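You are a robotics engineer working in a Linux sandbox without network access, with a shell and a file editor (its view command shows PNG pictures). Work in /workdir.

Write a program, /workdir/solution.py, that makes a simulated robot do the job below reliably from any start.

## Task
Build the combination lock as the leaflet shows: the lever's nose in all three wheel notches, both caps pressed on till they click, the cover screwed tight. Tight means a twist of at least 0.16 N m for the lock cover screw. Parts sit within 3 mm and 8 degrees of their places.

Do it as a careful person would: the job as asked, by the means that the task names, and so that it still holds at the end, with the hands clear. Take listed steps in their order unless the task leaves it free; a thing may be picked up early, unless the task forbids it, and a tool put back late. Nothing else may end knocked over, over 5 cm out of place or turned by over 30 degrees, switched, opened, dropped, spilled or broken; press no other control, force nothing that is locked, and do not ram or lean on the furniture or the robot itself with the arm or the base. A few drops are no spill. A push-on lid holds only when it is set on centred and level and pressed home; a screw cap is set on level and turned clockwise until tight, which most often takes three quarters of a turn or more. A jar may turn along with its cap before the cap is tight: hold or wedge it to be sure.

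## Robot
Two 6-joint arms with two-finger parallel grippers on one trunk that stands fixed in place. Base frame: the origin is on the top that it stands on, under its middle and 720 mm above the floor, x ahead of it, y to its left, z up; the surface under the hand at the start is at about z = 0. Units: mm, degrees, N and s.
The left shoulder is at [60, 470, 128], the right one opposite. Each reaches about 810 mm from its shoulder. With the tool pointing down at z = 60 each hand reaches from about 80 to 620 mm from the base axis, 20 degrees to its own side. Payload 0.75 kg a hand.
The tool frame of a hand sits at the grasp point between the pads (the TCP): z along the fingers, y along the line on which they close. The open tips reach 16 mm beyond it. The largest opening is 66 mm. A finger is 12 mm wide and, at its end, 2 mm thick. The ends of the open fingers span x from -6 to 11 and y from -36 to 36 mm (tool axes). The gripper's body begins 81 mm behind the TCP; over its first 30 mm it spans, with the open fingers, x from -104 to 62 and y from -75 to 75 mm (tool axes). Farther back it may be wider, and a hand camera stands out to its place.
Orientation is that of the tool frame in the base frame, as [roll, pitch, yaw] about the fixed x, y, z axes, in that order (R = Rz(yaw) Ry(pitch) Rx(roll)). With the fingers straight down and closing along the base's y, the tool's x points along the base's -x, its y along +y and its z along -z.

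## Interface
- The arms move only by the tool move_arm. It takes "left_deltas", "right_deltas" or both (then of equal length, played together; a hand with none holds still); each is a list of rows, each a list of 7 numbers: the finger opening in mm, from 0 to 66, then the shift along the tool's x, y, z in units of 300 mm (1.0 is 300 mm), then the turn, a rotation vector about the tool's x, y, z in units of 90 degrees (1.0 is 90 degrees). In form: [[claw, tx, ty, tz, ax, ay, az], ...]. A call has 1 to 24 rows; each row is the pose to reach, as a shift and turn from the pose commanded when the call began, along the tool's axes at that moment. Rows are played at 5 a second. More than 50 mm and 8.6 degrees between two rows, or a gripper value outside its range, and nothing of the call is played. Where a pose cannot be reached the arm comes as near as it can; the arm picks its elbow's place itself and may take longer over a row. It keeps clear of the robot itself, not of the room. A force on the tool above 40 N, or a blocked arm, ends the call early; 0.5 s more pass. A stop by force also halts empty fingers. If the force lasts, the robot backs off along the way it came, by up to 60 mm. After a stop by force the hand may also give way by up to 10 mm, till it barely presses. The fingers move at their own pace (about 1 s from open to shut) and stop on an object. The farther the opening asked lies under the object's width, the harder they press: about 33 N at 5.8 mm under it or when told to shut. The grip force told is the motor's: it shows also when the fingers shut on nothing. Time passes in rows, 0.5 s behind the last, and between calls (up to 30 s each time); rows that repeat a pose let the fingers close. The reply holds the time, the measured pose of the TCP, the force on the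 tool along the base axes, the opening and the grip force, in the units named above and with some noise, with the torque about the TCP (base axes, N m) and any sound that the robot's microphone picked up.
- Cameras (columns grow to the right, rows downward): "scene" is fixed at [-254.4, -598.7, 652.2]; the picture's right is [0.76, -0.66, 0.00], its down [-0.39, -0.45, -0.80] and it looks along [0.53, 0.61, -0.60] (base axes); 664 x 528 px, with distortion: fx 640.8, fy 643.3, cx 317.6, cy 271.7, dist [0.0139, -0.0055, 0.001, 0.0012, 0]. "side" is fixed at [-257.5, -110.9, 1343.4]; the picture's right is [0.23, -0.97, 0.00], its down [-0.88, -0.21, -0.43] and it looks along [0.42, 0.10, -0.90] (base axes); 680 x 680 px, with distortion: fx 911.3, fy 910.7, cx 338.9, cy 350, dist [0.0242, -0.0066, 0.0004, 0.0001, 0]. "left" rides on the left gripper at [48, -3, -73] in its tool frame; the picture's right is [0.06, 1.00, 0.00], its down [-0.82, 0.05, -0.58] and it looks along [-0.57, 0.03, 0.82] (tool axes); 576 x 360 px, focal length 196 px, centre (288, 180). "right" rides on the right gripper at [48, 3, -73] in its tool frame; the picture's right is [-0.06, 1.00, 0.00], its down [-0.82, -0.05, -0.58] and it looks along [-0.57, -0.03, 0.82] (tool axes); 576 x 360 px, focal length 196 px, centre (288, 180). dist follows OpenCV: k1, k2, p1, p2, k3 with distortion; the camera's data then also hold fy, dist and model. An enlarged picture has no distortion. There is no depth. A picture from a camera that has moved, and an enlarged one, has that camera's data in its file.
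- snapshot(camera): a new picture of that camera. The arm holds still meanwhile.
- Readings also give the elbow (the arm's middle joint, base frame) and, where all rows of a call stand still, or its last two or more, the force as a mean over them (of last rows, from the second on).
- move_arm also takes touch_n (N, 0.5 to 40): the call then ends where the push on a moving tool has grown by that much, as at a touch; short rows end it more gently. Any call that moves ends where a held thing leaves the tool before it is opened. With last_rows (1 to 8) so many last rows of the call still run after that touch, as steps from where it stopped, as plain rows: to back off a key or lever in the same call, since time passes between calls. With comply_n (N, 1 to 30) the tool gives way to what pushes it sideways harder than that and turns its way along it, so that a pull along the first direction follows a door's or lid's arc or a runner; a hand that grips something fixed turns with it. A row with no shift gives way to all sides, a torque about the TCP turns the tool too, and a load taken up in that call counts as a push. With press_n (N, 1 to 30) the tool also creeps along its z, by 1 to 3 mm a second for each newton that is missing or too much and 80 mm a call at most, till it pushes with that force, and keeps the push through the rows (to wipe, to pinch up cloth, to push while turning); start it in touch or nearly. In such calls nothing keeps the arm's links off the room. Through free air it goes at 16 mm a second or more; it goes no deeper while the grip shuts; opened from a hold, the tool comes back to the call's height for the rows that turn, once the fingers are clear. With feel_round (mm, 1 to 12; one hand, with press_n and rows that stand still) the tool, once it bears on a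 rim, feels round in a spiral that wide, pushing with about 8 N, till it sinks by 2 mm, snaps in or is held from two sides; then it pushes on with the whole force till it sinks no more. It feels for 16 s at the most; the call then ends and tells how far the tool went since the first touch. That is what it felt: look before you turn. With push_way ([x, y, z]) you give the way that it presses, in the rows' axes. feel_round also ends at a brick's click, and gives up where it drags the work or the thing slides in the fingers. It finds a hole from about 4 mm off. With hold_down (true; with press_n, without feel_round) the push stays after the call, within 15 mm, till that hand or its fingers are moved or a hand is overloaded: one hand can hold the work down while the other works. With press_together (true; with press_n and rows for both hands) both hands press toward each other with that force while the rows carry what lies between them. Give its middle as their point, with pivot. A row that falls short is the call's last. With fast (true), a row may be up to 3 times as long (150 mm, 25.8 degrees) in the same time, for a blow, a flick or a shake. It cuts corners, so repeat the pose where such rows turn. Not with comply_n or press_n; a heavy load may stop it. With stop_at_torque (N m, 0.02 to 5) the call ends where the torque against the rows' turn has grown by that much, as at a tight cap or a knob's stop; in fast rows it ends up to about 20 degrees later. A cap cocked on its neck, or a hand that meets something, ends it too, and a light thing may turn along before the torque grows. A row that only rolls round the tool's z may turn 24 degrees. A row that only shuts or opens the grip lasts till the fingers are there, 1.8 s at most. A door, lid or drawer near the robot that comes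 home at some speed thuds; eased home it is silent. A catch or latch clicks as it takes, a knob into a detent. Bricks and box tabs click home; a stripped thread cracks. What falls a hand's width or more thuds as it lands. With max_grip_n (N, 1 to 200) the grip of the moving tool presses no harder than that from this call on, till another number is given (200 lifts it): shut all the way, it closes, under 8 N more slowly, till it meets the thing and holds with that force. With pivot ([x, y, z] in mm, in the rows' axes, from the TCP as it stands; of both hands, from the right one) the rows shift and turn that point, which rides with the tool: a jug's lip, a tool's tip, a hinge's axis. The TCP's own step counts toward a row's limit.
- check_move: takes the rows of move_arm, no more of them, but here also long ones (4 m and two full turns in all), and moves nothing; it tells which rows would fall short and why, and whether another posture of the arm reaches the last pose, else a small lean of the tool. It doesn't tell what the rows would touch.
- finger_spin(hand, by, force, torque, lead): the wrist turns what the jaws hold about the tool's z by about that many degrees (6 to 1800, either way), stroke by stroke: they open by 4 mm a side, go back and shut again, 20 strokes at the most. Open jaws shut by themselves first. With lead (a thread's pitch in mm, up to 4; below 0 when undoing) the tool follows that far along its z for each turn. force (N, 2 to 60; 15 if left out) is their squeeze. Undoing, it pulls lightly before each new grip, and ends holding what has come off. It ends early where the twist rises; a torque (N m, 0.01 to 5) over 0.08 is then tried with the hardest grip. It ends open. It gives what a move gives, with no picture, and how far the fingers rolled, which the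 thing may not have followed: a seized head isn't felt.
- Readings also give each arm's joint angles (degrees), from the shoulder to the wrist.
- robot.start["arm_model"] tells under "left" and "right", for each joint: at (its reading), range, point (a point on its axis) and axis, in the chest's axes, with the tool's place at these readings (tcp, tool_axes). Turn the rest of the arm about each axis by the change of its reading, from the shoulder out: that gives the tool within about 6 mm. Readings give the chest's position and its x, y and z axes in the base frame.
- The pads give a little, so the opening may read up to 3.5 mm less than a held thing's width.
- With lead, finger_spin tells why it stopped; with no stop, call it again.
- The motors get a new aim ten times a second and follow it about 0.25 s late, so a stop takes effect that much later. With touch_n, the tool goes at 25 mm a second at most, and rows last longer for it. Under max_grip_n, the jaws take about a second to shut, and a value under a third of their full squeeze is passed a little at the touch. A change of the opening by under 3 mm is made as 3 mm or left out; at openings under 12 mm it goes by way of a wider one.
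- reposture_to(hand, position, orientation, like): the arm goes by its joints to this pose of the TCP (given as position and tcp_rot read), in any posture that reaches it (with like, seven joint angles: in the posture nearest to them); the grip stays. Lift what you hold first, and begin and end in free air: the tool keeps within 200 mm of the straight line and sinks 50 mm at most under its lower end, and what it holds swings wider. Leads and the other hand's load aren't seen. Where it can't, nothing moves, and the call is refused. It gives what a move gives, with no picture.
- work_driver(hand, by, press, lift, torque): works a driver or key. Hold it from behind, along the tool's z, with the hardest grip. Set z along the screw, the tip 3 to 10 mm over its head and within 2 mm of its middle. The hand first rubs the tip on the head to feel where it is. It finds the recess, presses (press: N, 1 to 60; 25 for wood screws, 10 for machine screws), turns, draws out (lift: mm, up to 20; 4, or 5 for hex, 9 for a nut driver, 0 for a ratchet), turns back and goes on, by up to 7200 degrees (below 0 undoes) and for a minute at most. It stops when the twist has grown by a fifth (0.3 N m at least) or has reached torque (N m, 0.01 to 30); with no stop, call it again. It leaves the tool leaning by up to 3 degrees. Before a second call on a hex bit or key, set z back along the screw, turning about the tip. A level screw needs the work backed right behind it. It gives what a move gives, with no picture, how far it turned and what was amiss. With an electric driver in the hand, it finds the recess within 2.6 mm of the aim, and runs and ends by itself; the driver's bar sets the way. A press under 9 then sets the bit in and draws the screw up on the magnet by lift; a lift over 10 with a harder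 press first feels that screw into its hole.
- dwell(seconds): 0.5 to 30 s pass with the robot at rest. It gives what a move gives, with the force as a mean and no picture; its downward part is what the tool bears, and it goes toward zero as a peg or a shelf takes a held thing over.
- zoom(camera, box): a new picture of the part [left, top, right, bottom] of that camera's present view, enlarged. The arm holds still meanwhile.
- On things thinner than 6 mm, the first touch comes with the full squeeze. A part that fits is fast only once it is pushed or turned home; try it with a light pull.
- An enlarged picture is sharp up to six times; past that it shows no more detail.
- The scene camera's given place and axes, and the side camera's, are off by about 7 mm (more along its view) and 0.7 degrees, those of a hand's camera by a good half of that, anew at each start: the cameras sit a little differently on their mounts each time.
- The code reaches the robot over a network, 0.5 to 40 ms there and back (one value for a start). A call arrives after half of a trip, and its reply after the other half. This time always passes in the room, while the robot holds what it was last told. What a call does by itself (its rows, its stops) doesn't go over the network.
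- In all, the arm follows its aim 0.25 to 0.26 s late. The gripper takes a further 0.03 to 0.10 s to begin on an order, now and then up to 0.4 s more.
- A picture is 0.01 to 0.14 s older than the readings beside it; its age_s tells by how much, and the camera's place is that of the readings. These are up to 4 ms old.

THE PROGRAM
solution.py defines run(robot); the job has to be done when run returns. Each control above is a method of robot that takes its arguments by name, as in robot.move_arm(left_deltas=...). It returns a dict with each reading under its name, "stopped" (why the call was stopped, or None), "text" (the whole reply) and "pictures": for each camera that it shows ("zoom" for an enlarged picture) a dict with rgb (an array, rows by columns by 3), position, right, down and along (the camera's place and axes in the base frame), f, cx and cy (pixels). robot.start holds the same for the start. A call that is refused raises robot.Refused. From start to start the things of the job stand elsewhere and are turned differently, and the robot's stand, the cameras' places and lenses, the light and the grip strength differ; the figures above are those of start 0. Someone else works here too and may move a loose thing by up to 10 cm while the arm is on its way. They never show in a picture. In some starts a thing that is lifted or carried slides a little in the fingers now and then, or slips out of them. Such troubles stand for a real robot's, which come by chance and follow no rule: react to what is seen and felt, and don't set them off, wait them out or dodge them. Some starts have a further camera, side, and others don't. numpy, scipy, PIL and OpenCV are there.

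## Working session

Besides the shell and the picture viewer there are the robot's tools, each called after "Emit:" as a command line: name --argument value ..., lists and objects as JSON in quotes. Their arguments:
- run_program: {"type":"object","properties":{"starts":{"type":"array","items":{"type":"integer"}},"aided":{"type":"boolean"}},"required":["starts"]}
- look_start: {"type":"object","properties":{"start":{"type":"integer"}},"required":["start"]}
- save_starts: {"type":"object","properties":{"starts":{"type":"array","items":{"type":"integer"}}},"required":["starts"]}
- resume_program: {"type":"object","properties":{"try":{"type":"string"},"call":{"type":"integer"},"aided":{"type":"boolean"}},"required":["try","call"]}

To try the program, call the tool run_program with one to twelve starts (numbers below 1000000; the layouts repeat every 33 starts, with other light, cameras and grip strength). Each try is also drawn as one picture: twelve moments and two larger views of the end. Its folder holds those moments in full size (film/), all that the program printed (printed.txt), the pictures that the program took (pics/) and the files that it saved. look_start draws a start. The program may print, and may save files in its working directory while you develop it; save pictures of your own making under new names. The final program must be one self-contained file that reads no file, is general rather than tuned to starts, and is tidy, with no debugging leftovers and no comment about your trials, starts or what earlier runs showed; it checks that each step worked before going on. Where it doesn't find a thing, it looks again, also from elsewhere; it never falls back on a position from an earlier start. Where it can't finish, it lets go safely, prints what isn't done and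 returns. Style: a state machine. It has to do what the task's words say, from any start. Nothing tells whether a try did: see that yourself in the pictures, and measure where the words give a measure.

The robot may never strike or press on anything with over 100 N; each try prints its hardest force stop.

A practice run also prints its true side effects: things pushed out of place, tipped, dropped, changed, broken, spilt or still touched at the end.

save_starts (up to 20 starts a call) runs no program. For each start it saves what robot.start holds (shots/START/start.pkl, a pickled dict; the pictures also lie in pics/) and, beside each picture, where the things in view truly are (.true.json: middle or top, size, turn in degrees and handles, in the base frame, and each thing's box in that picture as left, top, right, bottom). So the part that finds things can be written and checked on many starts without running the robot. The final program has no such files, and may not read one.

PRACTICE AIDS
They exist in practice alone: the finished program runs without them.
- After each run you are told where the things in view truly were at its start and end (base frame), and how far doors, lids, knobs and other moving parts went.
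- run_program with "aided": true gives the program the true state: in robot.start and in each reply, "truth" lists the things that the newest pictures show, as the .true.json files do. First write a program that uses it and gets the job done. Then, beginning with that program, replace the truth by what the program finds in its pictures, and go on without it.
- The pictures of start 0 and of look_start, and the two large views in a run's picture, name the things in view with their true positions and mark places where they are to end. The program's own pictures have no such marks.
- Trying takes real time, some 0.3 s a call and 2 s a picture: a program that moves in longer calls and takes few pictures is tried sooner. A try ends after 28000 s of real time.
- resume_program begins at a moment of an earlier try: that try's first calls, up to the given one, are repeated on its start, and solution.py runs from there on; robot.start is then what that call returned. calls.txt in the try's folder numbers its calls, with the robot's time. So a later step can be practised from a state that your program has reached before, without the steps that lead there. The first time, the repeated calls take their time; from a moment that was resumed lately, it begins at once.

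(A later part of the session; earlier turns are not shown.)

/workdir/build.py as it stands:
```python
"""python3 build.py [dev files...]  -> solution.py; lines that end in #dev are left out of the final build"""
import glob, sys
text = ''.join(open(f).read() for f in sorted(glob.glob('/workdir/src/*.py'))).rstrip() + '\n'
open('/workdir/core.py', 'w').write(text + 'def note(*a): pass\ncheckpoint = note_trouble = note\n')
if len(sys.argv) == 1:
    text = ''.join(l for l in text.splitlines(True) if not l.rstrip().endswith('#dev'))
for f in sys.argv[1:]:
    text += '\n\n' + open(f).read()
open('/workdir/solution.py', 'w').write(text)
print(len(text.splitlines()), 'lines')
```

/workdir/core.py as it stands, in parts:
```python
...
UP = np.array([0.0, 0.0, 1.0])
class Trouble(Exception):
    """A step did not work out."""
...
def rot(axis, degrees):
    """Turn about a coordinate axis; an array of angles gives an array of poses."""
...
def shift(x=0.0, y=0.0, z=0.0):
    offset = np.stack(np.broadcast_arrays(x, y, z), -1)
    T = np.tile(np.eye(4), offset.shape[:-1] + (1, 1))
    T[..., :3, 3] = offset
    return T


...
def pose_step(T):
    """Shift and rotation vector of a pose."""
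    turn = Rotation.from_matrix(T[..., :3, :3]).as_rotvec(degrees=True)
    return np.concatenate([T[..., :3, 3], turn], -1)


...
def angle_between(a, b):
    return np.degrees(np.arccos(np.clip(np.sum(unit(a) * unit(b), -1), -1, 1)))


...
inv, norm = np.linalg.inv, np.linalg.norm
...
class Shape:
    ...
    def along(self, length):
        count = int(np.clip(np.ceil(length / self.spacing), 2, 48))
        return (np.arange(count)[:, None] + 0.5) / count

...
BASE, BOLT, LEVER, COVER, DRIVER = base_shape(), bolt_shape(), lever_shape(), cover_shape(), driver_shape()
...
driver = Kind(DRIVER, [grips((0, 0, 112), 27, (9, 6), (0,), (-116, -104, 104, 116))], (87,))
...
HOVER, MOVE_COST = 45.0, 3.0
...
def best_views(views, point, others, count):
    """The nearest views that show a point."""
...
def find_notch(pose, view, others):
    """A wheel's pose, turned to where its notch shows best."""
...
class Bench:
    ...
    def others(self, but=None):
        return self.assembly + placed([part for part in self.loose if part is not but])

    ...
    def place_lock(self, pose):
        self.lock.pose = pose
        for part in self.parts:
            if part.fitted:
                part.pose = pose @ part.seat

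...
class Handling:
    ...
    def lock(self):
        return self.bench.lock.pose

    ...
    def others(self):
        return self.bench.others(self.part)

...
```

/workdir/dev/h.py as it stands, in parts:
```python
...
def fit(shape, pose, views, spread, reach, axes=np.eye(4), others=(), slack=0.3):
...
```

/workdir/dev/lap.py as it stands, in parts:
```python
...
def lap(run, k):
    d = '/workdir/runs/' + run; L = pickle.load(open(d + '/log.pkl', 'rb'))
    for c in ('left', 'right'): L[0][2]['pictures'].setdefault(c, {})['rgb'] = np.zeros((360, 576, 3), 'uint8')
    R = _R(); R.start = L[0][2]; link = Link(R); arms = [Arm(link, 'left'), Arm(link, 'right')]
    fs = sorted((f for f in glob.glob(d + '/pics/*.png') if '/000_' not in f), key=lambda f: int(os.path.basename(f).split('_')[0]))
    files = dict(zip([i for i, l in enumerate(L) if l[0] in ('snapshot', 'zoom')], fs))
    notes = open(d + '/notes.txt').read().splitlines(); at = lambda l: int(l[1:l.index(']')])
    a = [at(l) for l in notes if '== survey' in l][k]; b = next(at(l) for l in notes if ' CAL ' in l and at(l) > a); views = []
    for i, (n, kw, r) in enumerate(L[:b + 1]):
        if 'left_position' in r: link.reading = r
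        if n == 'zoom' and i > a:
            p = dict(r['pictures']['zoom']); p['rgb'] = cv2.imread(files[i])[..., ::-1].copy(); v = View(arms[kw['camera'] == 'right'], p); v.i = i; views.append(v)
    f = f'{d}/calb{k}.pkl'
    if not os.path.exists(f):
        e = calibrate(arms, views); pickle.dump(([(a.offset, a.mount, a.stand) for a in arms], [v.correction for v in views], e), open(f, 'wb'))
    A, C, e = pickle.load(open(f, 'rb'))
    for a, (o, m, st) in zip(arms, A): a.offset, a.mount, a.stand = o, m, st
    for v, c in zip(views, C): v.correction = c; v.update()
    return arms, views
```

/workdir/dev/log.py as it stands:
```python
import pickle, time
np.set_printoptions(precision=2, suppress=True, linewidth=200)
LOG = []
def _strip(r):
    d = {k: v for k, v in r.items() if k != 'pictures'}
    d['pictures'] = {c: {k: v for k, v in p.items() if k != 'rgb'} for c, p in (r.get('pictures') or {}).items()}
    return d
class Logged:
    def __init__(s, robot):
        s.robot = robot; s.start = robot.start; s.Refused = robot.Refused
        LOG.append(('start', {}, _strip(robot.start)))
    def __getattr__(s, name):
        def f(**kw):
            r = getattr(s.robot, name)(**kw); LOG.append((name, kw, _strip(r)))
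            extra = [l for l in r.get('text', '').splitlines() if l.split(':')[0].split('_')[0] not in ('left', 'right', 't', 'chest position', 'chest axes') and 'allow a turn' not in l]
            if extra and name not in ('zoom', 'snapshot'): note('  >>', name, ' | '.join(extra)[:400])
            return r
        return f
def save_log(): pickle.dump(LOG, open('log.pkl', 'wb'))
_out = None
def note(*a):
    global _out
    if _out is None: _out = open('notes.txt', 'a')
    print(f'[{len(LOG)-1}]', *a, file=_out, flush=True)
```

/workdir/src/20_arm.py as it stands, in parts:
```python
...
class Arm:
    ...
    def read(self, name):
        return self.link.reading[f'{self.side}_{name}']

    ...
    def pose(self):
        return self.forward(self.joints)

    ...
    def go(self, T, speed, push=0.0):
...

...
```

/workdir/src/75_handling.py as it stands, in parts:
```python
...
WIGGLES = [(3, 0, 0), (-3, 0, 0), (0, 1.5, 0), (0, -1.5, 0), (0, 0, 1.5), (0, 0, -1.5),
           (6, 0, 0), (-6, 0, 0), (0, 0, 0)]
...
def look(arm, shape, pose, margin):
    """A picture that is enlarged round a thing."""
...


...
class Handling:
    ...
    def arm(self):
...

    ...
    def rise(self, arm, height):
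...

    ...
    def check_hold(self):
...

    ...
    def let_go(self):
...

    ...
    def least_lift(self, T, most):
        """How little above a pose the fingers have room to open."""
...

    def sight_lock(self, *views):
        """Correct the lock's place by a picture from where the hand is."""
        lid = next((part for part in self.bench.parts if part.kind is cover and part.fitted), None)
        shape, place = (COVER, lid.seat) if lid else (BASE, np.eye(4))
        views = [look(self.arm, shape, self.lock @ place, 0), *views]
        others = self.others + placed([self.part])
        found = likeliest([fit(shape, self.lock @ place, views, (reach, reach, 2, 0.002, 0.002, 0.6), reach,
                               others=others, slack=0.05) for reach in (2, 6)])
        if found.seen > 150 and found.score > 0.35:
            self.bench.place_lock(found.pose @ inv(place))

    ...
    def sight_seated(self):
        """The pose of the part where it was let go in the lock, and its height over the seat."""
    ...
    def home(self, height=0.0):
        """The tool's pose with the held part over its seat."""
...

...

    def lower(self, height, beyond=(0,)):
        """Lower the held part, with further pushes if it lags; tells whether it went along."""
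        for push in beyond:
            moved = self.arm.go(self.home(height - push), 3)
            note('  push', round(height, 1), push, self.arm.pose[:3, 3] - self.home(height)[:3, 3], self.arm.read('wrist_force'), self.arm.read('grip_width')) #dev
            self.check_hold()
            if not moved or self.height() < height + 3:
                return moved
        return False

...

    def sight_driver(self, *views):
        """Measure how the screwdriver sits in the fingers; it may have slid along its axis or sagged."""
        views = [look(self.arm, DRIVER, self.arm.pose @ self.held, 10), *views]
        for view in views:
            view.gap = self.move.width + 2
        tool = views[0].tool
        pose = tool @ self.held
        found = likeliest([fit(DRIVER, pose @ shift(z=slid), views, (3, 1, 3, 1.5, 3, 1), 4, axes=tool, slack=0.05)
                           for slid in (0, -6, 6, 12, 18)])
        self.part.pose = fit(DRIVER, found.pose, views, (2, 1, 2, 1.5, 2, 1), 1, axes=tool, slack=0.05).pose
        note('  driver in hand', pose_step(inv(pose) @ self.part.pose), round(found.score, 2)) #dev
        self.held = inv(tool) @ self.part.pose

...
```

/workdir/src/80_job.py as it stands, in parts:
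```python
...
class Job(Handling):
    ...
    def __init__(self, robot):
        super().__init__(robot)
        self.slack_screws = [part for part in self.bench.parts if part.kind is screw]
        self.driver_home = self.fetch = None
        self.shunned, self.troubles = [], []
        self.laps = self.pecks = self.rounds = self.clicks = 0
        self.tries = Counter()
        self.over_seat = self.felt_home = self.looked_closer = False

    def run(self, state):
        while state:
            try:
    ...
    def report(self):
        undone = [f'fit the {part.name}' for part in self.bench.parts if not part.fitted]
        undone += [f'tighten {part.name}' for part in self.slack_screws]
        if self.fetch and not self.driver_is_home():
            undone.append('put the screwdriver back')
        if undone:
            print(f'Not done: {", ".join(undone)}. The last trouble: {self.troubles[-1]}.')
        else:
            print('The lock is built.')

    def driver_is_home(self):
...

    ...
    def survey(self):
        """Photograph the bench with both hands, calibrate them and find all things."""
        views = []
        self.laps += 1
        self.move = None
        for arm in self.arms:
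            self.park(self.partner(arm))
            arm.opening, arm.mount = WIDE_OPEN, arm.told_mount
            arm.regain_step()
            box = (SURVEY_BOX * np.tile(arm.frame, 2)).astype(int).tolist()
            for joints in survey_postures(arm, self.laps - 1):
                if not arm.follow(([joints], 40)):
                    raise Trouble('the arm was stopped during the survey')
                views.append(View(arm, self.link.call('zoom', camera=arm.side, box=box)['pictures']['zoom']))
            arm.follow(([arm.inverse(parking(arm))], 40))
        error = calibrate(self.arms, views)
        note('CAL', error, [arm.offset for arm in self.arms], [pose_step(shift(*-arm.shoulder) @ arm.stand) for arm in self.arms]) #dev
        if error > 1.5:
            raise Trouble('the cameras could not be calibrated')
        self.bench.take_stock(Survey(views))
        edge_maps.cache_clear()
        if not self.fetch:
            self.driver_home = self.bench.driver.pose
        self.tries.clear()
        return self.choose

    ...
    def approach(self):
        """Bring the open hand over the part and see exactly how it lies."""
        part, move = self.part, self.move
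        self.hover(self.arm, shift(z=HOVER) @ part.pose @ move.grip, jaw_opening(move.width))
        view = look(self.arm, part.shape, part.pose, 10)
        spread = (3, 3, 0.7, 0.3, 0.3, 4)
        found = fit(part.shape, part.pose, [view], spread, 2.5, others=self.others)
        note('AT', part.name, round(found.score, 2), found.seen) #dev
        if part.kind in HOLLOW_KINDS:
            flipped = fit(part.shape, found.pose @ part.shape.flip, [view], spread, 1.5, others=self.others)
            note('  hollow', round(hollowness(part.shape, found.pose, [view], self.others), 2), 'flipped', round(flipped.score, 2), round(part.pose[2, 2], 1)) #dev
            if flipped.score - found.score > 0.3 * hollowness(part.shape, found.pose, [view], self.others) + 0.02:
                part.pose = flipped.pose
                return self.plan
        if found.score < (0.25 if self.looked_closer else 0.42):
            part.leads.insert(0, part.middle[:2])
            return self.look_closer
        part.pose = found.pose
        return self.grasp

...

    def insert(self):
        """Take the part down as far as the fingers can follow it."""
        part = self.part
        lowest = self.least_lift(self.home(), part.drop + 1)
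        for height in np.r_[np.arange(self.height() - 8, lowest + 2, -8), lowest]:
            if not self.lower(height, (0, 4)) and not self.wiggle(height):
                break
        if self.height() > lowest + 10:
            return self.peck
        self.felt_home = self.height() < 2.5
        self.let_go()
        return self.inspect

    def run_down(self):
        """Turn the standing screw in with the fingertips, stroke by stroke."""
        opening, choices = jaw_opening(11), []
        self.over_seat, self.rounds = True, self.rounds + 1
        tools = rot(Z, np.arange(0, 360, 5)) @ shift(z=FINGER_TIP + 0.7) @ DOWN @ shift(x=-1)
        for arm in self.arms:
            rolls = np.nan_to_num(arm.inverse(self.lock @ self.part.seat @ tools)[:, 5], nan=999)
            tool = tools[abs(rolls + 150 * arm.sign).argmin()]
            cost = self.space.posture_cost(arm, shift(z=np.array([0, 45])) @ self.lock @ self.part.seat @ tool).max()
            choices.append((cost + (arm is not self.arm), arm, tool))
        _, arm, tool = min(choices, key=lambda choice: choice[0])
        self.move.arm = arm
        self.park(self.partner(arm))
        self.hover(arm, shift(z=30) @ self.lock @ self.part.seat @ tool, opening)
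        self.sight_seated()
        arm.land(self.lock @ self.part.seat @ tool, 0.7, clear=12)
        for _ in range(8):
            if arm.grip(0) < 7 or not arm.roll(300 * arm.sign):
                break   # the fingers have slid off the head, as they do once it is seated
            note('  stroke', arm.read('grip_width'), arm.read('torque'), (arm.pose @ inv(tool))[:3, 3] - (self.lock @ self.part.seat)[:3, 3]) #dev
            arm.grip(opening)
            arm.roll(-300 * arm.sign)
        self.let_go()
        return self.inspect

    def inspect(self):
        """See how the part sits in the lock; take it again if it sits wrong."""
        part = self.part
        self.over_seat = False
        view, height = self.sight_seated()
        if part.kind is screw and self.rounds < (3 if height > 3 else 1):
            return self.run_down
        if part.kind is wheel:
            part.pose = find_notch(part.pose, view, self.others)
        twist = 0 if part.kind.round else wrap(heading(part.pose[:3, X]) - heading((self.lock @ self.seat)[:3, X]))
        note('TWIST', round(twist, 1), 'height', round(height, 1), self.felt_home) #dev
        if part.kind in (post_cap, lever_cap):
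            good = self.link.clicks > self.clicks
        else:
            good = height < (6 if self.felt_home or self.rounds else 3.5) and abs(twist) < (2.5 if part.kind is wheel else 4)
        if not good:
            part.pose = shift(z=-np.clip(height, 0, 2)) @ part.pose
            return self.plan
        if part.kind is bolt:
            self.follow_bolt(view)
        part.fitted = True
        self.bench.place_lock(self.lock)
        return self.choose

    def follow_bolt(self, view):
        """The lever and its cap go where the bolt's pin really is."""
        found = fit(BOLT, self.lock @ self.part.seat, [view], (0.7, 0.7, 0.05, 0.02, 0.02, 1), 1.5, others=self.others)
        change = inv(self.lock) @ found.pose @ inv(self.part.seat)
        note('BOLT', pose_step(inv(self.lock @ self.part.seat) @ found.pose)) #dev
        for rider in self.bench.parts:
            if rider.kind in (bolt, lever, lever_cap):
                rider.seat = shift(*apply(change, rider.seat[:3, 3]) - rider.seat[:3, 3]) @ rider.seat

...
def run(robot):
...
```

```bash
cd /workdir && cat > /tmp/e2.py <<'E'
from dev.ed import sub, cut
sub('src/75_handling.py',
('''        shape, place = (COVER, lid.seat) if lid else (BASE, np.eye(4))
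''','''        shape, place, lift = (COVER, lid.seat, 0.05) if lid else (BASE, np.eye(4), 2)
'''),
("(reach, reach, 2, 0.002, 0.002, 0.6), reach,","(reach, reach, lift, 0.002, 0.002, 0.6), reach,"),
("found.seen > 150 and","found.seen > 100 and"),
('''        view = look(self.arm, part.shape, part.pose, 10)
        self.sight_lock(view)
        seat =''','''        view = look(self.arm, part.shape, part.pose, 10)
        if part.kind is not cover:
            self.sight_lock(view)
        seat ='''))
cut('src/75_handling.py','    def lower(self','    def sight_driver','''    def lower(self, height, beyond=0.0):
        """Lower the held part, aiming up to `beyond` deeper if it lags; tells whether it went along."""
        for deeper in np.arange(0, beyond + 1, 4):
            moved = self.arm.go(self.home(height - deeper), 3)
            note('  push', round(height, 1), int(deeper), self.arm.pose[:3, 3] - self.home(height)[:3, 3], self.arm.read('wrist_force'), self.arm.read('grip_width')) #dev
            self.check_hold()
            if not moved or self.height() < height + 3:
                return moved
        return False

    def wiggle(self, beyond):
        """Turn and shift the part a little while it is pushed down; tells whether it came free."""
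        axis, stuck = self.lock @ self.seat, self.height()
        for turn, x, y in WIGGLES:
            self.arm.go(axis @ shift(x, y) @ rot(Z, turn) @ inv(axis) @ self.home(stuck - 3 - beyond), 2)
            note('  wiggle', turn, x, y, round(self.height() - stuck, 1), self.arm.read('wrist_force')) #dev
            if self.height() < stuck - 2.5:
                return True
        return False

''')
cut('src/80_job.py','    def insert(self','    def run_down','''    def insert(self):
        """Take the part down as far as the fingers can follow it."""
        part = self.part
        lowest = self.least_lift(self.home(), part.drop + 1)
        beyond = 12 if part.kind is cover else 4    # the arm springs up as the lock takes the cover's weight
        for height in np.r_[np.arange(self.height() - 8, lowest + 2, -8), lowest]:
            if not (self.lower(height, beyond) or self.wiggle(beyond) and self.lower(height, beyond)):
                break
        if self.height() > lowest + 10:
            return self.peck
        self.felt_home = self.height() < 2.5
        self.arm.go(self.home(max(self.height(), lowest)), 4)
        self.let_go()
        return self.inspect

''')
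cut('src/80_job.py','    def inspect(self','    def follow_bolt','''    def inspect(self):
        """See how the part sits in the lock; take it again if it sits wrong."""
        part = self.part
        self.over_seat = False
        view, height = self.sight_seated()
        if part.kind is screw and self.rounds < (3 if height > 3 else 1):
            return self.run_down
        if part.kind is wheel:
            part.pose = find_notch(part.pose, view, self.others)
        if not self.sits_well(height):
            part.pose = shift(z=-np.clip(height, 0, 2)) @ part.pose
            return self.plan
        if part.kind is bolt:
            self.follow_bolt(view)
        part.fitted = True
        self.bench.place_lock(self.lock)
        return self.choose

    def sits_well(self, height):
        kind = self.part.kind
        if kind in (post_cap, lever_cap):
            return self.link.clicks > self.clicks
        turn = pose_step(inv(self.lock @ self.seat) @ self.part.pose)[3:]
        note('TURN', turn, 'height', round(height, 1), self.felt_home) #dev
        return (height < (6 if self.felt_home or kind is screw else 3.5)
                and (kind.round or abs(turn[Z]) < (2.5 if kind is wheel else 4))
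                and (kind is not cover or norm(turn[:2]) < 1.3))

''')
E
./py /tmp/e2.py && python3 build.py dev/log.py dev/h.py && cat dev/det.py dev/off.py | head -150
```

```text
2290 lines
"""offline detection test"""
from dev.off import *
import core
runs=RUNS[int(sys.argv[1])::2] if sys.argv[1] in '01' else sys.argv[1:]
for run in runs:
    arms,views,truth=survey_of(run); R=pickle.load(open(f'/tmp/ref_{run}.pkl','rb')); t0=time.time()
    S=Survey(views); B=Bench(); logs={}; line=[]
    core.note=lambda *a: logs.__setitem__(a[1],list(S.log))
    B.take_stock(S); B.pegs_=B.pegs; things=[B.lock,B.board,B.tray,B.driver]+B.parts
    for p in things:
        T=p.pose
        if T is None: line.append(f'{p.name}:NONE'); continue
        refs=[v for k,v in R.items() if k.rstrip(' 123')==p.name.rstrip(' 123')]; e=''
        if refs:
            r=min(refs,key=lambda v:norm(apply(v[0],p.shape.middle)-p.middle)); d=norm(apply(r[0],p.shape.middle)-p.middle)
            a=angle_between(r[0][:3,2],p.pose[:3,2]) if p.kind.round else angle_between(r[0][:3,0],p.pose[:3,0])
            if p.kind is cover: a=abs(wrap(heading(T[:3,0])-r[4]['yaw']))
            if p.kind.round and r[4]['tilt'] in (0,180): a=abs(angle_between(T[:3,2],UP)-r[4]['tilt']); d=d*(d>3.5)
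            if p.kind in (spring,spacer): a=min(a,180-a)
            if d>1.5 or a>6: e=f' !!d{d:.0f}a{a:.0f}t{angle_between(p.pose[:3,2],UP):.0f}'
        log=logs[p.name]; k=[i for i,l in enumerate(log) if l[3] is T][0]
        same=[q.middle for q in things if q.pose is not None and (q.kind is p.kind or p.kind is spring and q.kind is screw)]
        others=[l for l in log if min(norm(l[0]-m[:2]) for m in same)>14]
        rival=max([l[2] for l in others],default=0); sc=log[k][2]
        if k>5 or e or rival>.75*sc: line.append(f'{p.name[:3]}{p.name[-1]}#{k}/{len(log)} s{sc*100:.0f}'+(f'>{rival*100:.0f}' if others else '')+e)
    pickle.dump(({p.name:p.pose for p in things},B.obstacles,None),open(f'/tmp/det_{run}.pkl','wb'))
    print(run[4:],'%.0fs'%(time.time()-t0),' | '.join(line),flush=True)
"""offline access to logged runs"""
import pickle, glob, os, time, sys
from core import *
np.set_printoptions(precision=2, suppress=True, linewidth=200)
class _R: pass
def load(run, upto=None):
    if not run.startswith('/'): run = '/workdir/runs/' + run
    L = pickle.load(open(run + '/log.pkl', 'rb'))
    for c in ('left', 'right'): L[0][2]['pictures'].setdefault(c, {})['rgb'] = np.zeros((360, 576, 3), 'uint8')
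    R = _R(); R.start = L[0][2]; link = Link(R); arms = [Arm(link, 'left'), Arm(link, 'right')]
    fs = sorted((f for f in glob.glob(run + '/pics/*.png') if '/000_' not in f), key=lambda f: int(os.path.basename(f).split('_')[0]))
    files = dict(zip([i for i, l in enumerate(L) if l[0] in ('snapshot', 'zoom')], fs))
    views = []; truth = {}
    for i, (n, kw, r) in enumerate(L[:upto]):
        if 'left_position' in r: link.reading = r
        for t in r.get('truth') or []:
            key = t['name']
            if key in ('wheel spacer', 'lock cover screw'):
                k = 0
                while f'{key}{k}' in truth and norm(np.subtract(truth[f'{key}{k}']['centre'], t['centre'])) > 5: k += 1
                key = f'{key}{k}'
            truth.setdefault(key, t)
        if n in ('snapshot', 'zoom') and kw['camera'] in ('left', 'right'):
            p = dict(list(r['pictures'].values())[0]); p['rgb'] = cv2.imread(files[i])[..., ::-1].copy()
            v = View(arms[kw['camera'] == 'right'], p); v.i = i; v.kind = n; views.append(v)
    return L, arms, views, truth
def calibrated(run):
    L, arms, views, truth = load(run); f = f'/workdir/runs/{run}/cal.pkl'
    if not os.path.exists(f):
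        Z_ = [v for v in views[:72] if v.kind == 'zoom']; e = calibrate(arms, Z_)
        pickle.dump(([(a.offset, a.mount) for a in arms], {v.i: v.correction for v in Z_}, e), open(f, 'wb'))
    A, C, e = pickle.load(open(f, 'rb'))
    for a, (o, m) in zip(arms, A): a.offset, a.mount = o, m
    for v in views: v.correction = C.get(v.i, C.get(v.i + 1, np.eye(4))); v.update()
    return L, arms, views, truth
from mont import mont
def overlay(view, items, k=1, col=(0,255,0), crop=None):
    im = cv2.resize(np.clip(view.rgb[..., ::-1]*min(2.,110/np.median(view.rgb)),0,255).astype('uint8'), None, fx=k, fy=k, interpolation=cv2.INTER_CUBIC); allp = []
    for shape, pose in items:
        P, px, n, sc = seen_edges(shape, pose, view, [it for it in items if it[0] is not shape]); allp.append(px)
        for p, d in zip((px + .5) * k - .5, n):
            t = np.array([-d[1], d[0]]) * 1.5
            cv2.line(im, tuple(((p - t) * 16).astype(int)), tuple(((p + t) * 16).astype(int)), col, 1, cv2.LINE_AA, 4)
    if crop and len(np.vstack(allp)):
        allp = np.vstack(allp) * k; c = (allp.min(0) + allp.max(0)) / 2; r = np.ptp(allp, axis=0).max() / 2 * 1.25 + 8
        M = np.array([[1, 0, r - c[0]], [0, 1, r - c[1]]]) * crop / (2 * r); im = cv2.warpAffine(im, M, (crop, crop), flags=cv2.INTER_LINEAR)
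    return im
def measure(make, par, pose, views, spread, reach=2, fixed=(), others=(), slack=.3, rounds=14, end=.2):
    """fit pose and dimensions"""
    par = dict(par); keys = [k for k in par if k not in fixed]; p0 = np.array([par[k] for k in keys], float) + np.arange(1, len(keys) + 1) ** 2 * 1.3e-4 + .003
    frame = shift(*pose[:3, 3]); st = np.zeros(6 + 2 * len(views) + len(keys)); K = len(keys)
    stiff = 1 / np.r_[spread, np.full(2 * len(views), slack), np.full(K, 2.)] ** 2
    def build(s): return make(**{**par, **dict(zip(keys, p0 + s[len(s) - K:]))}), frame @ small_pose(s[:6]) @ inv(frame) @ pose
    for blur in list(np.geomspace(reach, end, rounds)) + [end] * 3:
        sh, T = build(st); N = np.diag(stiff); g = -stiff * st; alt = []
        for j in list(range(6)) + list(range(len(st) - K, len(st))):
            s = st.copy(); s[j] += 1e-4; alt.append((j, *build(s)))
        sc_all = []
        for i, v in enumerate(views):
            P, px, n, sc = seen_edges(sh, T, v, others)
            if len(P) < 6: continue
            full = apply(T, sh.outline(apply(inv(T), v.eye))[0]); idx = np.array([np.argmin(norm(full - p, axis=1)) for p in P])
            w = np.hypot(blur * sc, .8); off, s_ = find_edges(v, px + sc[:, None] * st[6 + 2 * i:8 + 2 * i], n, w)
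            J = np.zeros((len(P), len(st))); J[:, 6 + 2 * i:8 + 2 * i] = n
            for j, s2, T2 in alt:
                f2 = apply(T2, s2.outline(apply(inv(T2), v.eye))[0])
                if len(f2) == len(full): J[:, j] = ((v.project(f2[idx])[0] - px) * n).sum(1) / sc / 1e-4
            W = s_ * (sc / w) ** 2; N += J.T @ (W[:, None] * J); g += J.T @ (W * off / sc); sc_all.append(s_)
        st += np.linalg.solve(N, g)
    sd = np.sqrt(np.diag(inv(N)))
    print(' '.join(f'{k}={a:.2f}({b:.2f})' for k, a, b in zip(keys, p0 + st[len(st) - K:], sd[len(st) - K:])), 'score %.2f' % np.concatenate(sc_all).mean())
    sh, T = build(st); print('  pose', pose_step(T), 'drift', np.std(st[6:6 + 2 * len(views)]))
    return sh, T
def use_cal(arms, views, run):
    A, C, e = pickle.load(open(f'/workdir/runs/{run}/cal.pkl', 'rb'))
    for a, (o, m) in zip(arms, A): a.offset, a.mount = o, m
    for v in views: v.update()
def tri(obs):
    A = np.zeros((3, 3)); b = np.zeros(3)
    for v, px in obs:
        d = unit(v.on_plane(px, 0) - v.eye); M = np.eye(3) - np.outer(d, d); A += M; b += M @ v.eye
    return np.linalg.solve(A, b)
SH = {'brass lock wheel': WHEEL, 'steel lock wheel': WHEEL, 'copper lock wheel': WHEEL, 'wheel spacer': SPACER, 'drive disc': DISC, 'lock bolt': BOLT, 'lock lever': LEVER,
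      'relock spring': SPRING, 'relock plunger': PLUNGER, 'lock cover': COVER, 'post cap': POST_CAP, 'lever cap': LEVER_CAP, 'lock cover screw': SCREW}
STARTS = (0, 1, 3, 7, 8, 9, 11, 13, 16, 19, 20, 22)
def crops(views, p, r=45, n=4, size=300):
    p = np.array(p, float); c = []
    for v in views:
        px, d = v.project(p)
        if d > 50 and v.inside(px, 25) and not finger_shape(round(v.width, 1)).hides(apply(inv(v.tool), p[None]), apply(inv(v.tool), v.eye), 3)[0]: c.append((v.focal / d, v, px))
    c.sort(key=lambda x: -x[0]); out = []
    for sc, v, px in c[:n]:
        k = size / (2 * r * sc); M = np.array([[k, 0, size / 2 - k * px[0]], [0, k, size / 2 - k * px[1]]])
        out.append(cv2.warpAffine(np.clip(v.rgb[..., ::-1] * min(2., 110 / np.median(v.rgb)), 0, 255).astype('uint8'), M, (size, size), flags=cv2.INTER_CUBIC))
    return out + [np.zeros((size, size, 3), 'uint8')] * (n - len(out))
def state_views(run, state):
    """arms from a saved state, views of the run keyed by log index"""
    run = '/workdir/runs/' + run; d = pickle.load(open(f'{run}/state_{state}.pkl', 'rb')); L = pickle.load(open(run + '/log.pkl', 'rb'))
    R = _R(); R.start = pickle.load(open('/workdir/shots/0/start.pkl', 'rb')); link = Link(R); arms = [Arm(link, 'left'), Arm(link, 'right')]
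    for a, v in zip(arms, d['arms']): vars(a).update(v)
    fs = sorted((f for f in glob.glob(run + '/pics/*.png') if '/000_' not in f), key=lambda f: int(os.path.basename(f).split('_')[0]))
    idx = [i for i, l in enumerate(L) if l[0] in ('snapshot', 'zoom')]; files = dict(zip(idx, fs[len(fs) - len(idx):])); views = {}
    for i, (n, kw, r) in enumerate(L):
        if 'left_position' in r: link.reading = r
        if n in ('snapshot', 'zoom') and kw['camera'] in ('left', 'right'):
            p = dict(list(r['pictures'].values())[0]); p['rgb'] = cv2.imread(files[i])[..., ::-1].copy(); views[i] = View(arms[kw['camera'] == 'right'], p)
    return d, arms, views
RUNS = [f'026_start{s}' for s in (2, 4, 5, 6, 10, 12, 14, 15, 16, 17, 18, 21)] + [f'008_start{s}' for s in STARTS if s != 16]
def survey_of(run):
    L, arms, views, truth = calibrated(run)
    return arms, [v for v in views[:72] if v.kind == 'zoom'], truth
```

```bash
cd /workdir && cat > /tmp/e3.py <<'E'
from dev.ed import sub, cut
sub('src/80_job.py',("        self.arm.go(self.home(max(self.height(), lowest)), 4)\n",""))
sub('dev/off.py',("f = f'/workdir/runs/{run}/cal.pkl'","f = f'/workdir/runs/{run}/cal2.pkl'"),
("pickle.dump(([(a.offset, a.mount) for a in arms], {v.i","pickle.dump(([(a.offset, a.mount, a.stand) for a in arms], {v.i"),
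("""    for a, (o, m) in zip(arms, A): a.offset, a.mount = o, m
    for v in views: v.correction""","""    for a, (o, m, st) in zip(arms, A): a.offset, a.mount, a.stand = o, m, st
    for v in views: v.correction"""))
sub('dev/det.py',("    print(run[4:],'%.0fs'%(time.time()-t0),","""    lz=fit(BASE,B.lock.pose,best_views(views,B.lock.middle,[],10),(2,2,5,1,1,1),3,others=B.others()[1:])
    print(run[4:],'%.0fs'%(time.time()-t0),'lock z %.1f free %.1f tilt %.2f s %.2f'%(B.lock.pose[2,3],lz.pose[2,3],angle_between(lz.pose[:3,2],UP),lz.score),"""),
("if d>1.5 or a>6","if d>4 or a>6"))
E
./py /tmp/e3.py && python3 build.py dev/log.py dev/h.py && ls /tmp/ref_* | wc -l && (./py -W ignore dev/det.py 0 > /tmp/d0 2>&1 & ./py -W ignore dev/det.py 1 > /tmp/d1 2>&1; wait); cat /tmp/d0 /tmp/d1
```

```text
2289 lines
23
Still running in the background as job /tmp/bash_jobs.1000/d85ec573bc76 (pid 11143).
```

```bash
cd /workdir && cat > /tmp/e4.py <<'E'
from dev.ed import sub, cut
sub('src/80_job.py',
('''        if not self.fetch:
            self.driver_home = self.bench.driver.pose
''',''),
("        if self.fetch and not self.driver_is_home():","        if self.driver_home is not None and not self.driver_is_home():"),
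('''        self.looked_closer = False
        self.rise(arm, HOVER)''','''        self.looked_closer = False
        if part.kind is driver and self.driver_home is None:
            self.driver_home = part.pose
        self.rise(arm, HOVER)'''))
sub('src/75_handling.py',
('''        if found.seen > 100 and found.score > 0.35:
''','''        if found.seen > 100:
            if found.score < 0.3:
                raise Trouble('the lock is not where it was')
'''))
E
./py /tmp/e4.py
sleep 200; cat /tmp/d0 /tmp/d1
```

```text
start2 177s lock z -0.7 free -0.6 tilt 0.19 s 0.56 scr2#0/10 s34>27
start5 147s lock z -1.0 free -0.8 tilt 0.06 s 0.55 plur#0/1 s54 !!d5a0t0
start10 82s lock z -0.8 free -0.8 tilt 0.12 s 0.57 scr2#1/10 s36>29
start14 107s lock z -0.9 free -0.8 tilt 0.08 s 0.56 
start16 82s lock z -0.8 free -0.8 tilt 0.23 s 0.58 
start18 74s lock z -0.8 free -0.7 tilt 0.08 s 0.54 
start4 70s lock z -0.8 free -0.8 tilt 0.07 s 0.55 spa1#0/1 s65 !!d6a0t0
start6 161s lock z -0.8 free -1.0 tilt 0.22 s 0.52 
start12 72s lock z -0.7 free -0.8 tilt 0.11 s 0.59 
start15 72s lock z -0.7 free -0.7 tilt 0.12 s 0.55 
start17 78s lock z -0.7 free -0.8 tilt 0.03 s 0.56 
start21 64s lock z -0.7 free -0.7 tilt 0.13 s 0.56 
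start1 88s lock z -0.8 free -0.7 tilt 0.04 s 0.56 posp#0/10 s49>0 !!d1a180t90 | scr2#0/10 s39>46
```

```bash
cat /tmp/d0 /tmp/d1 | grep -v "^start\(2\|5\|10\|14\|16\|18\|4\|6\|12\|15\|17\|21\) "; uptime
```

```text
start0 65s lock z -0.8 free -0.7 tilt 0.13 s 0.56 plur#0/1 s62 !!d4a0t0
start3 87s lock z -0.6 free -0.6 tilt 0.15 s 0.58 covr#0/1 s58>58
start8 78s lock z -0.5 free -0.6 tilt 0.19 s 0.56 bolt#0/1 s62 !!d11a11t13 | scr1#0/10 s38>35 | scr2#0/10 s34>35
start11 80s lock z -1.0 free -1.0 tilt 0.12 s 0.55 scr2#6/10 s42>21
start19 91s lock z -0.6 free -0.6 tilt 0.25 s 0.54 scr2#1/10 s33>35
start1 88s lock z -0.8 free -0.7 tilt 0.04 s 0.56 posp#0/10 s49>0 !!d1a180t90 | scr2#0/10 s39>46
start7 66s lock z -0.7 free -0.8 tilt 0.16 s 0.53 
start9 170s lock z -1.1 free -1.0 tilt 0.06 s 0.53 
start13 66s lock z -0.9 free -0.7 tilt 0.20 s 0.57 
start20 67s lock z -0.9 free -0.7 tilt 0.12 s 0.56 scr2#0/10 s37>30
 04:10:59 up 10:01,  0 users,  load average: 1.39, 2.33, 2.28
```

```bash
cd /workdir && sleep 45; tail -1 /tmp/d0; sed -i 's/^REAL_LIMIT, TROUBLE_LIMIT = .*/REAL_LIMIT, TROUBLE_LIMIT = 4500, 4/' dev/h.py && python3 build.py dev/log.py dev/h.py && cp -r src /tmp/src_029 && rm -f STOP && python3 -m pyflakes solution.py 2>&1 | head; python3 -c "import solution"; df -h /workdir | tail -1
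```

```text
start19 91s lock z -0.6 free -0.6 tilt 0.25 s 0.54 scr2#1/10 s33>35
2291 lines
python3.13: No module named pyflakes
/dev/vda        252G  4.1G   78G   5% /
```

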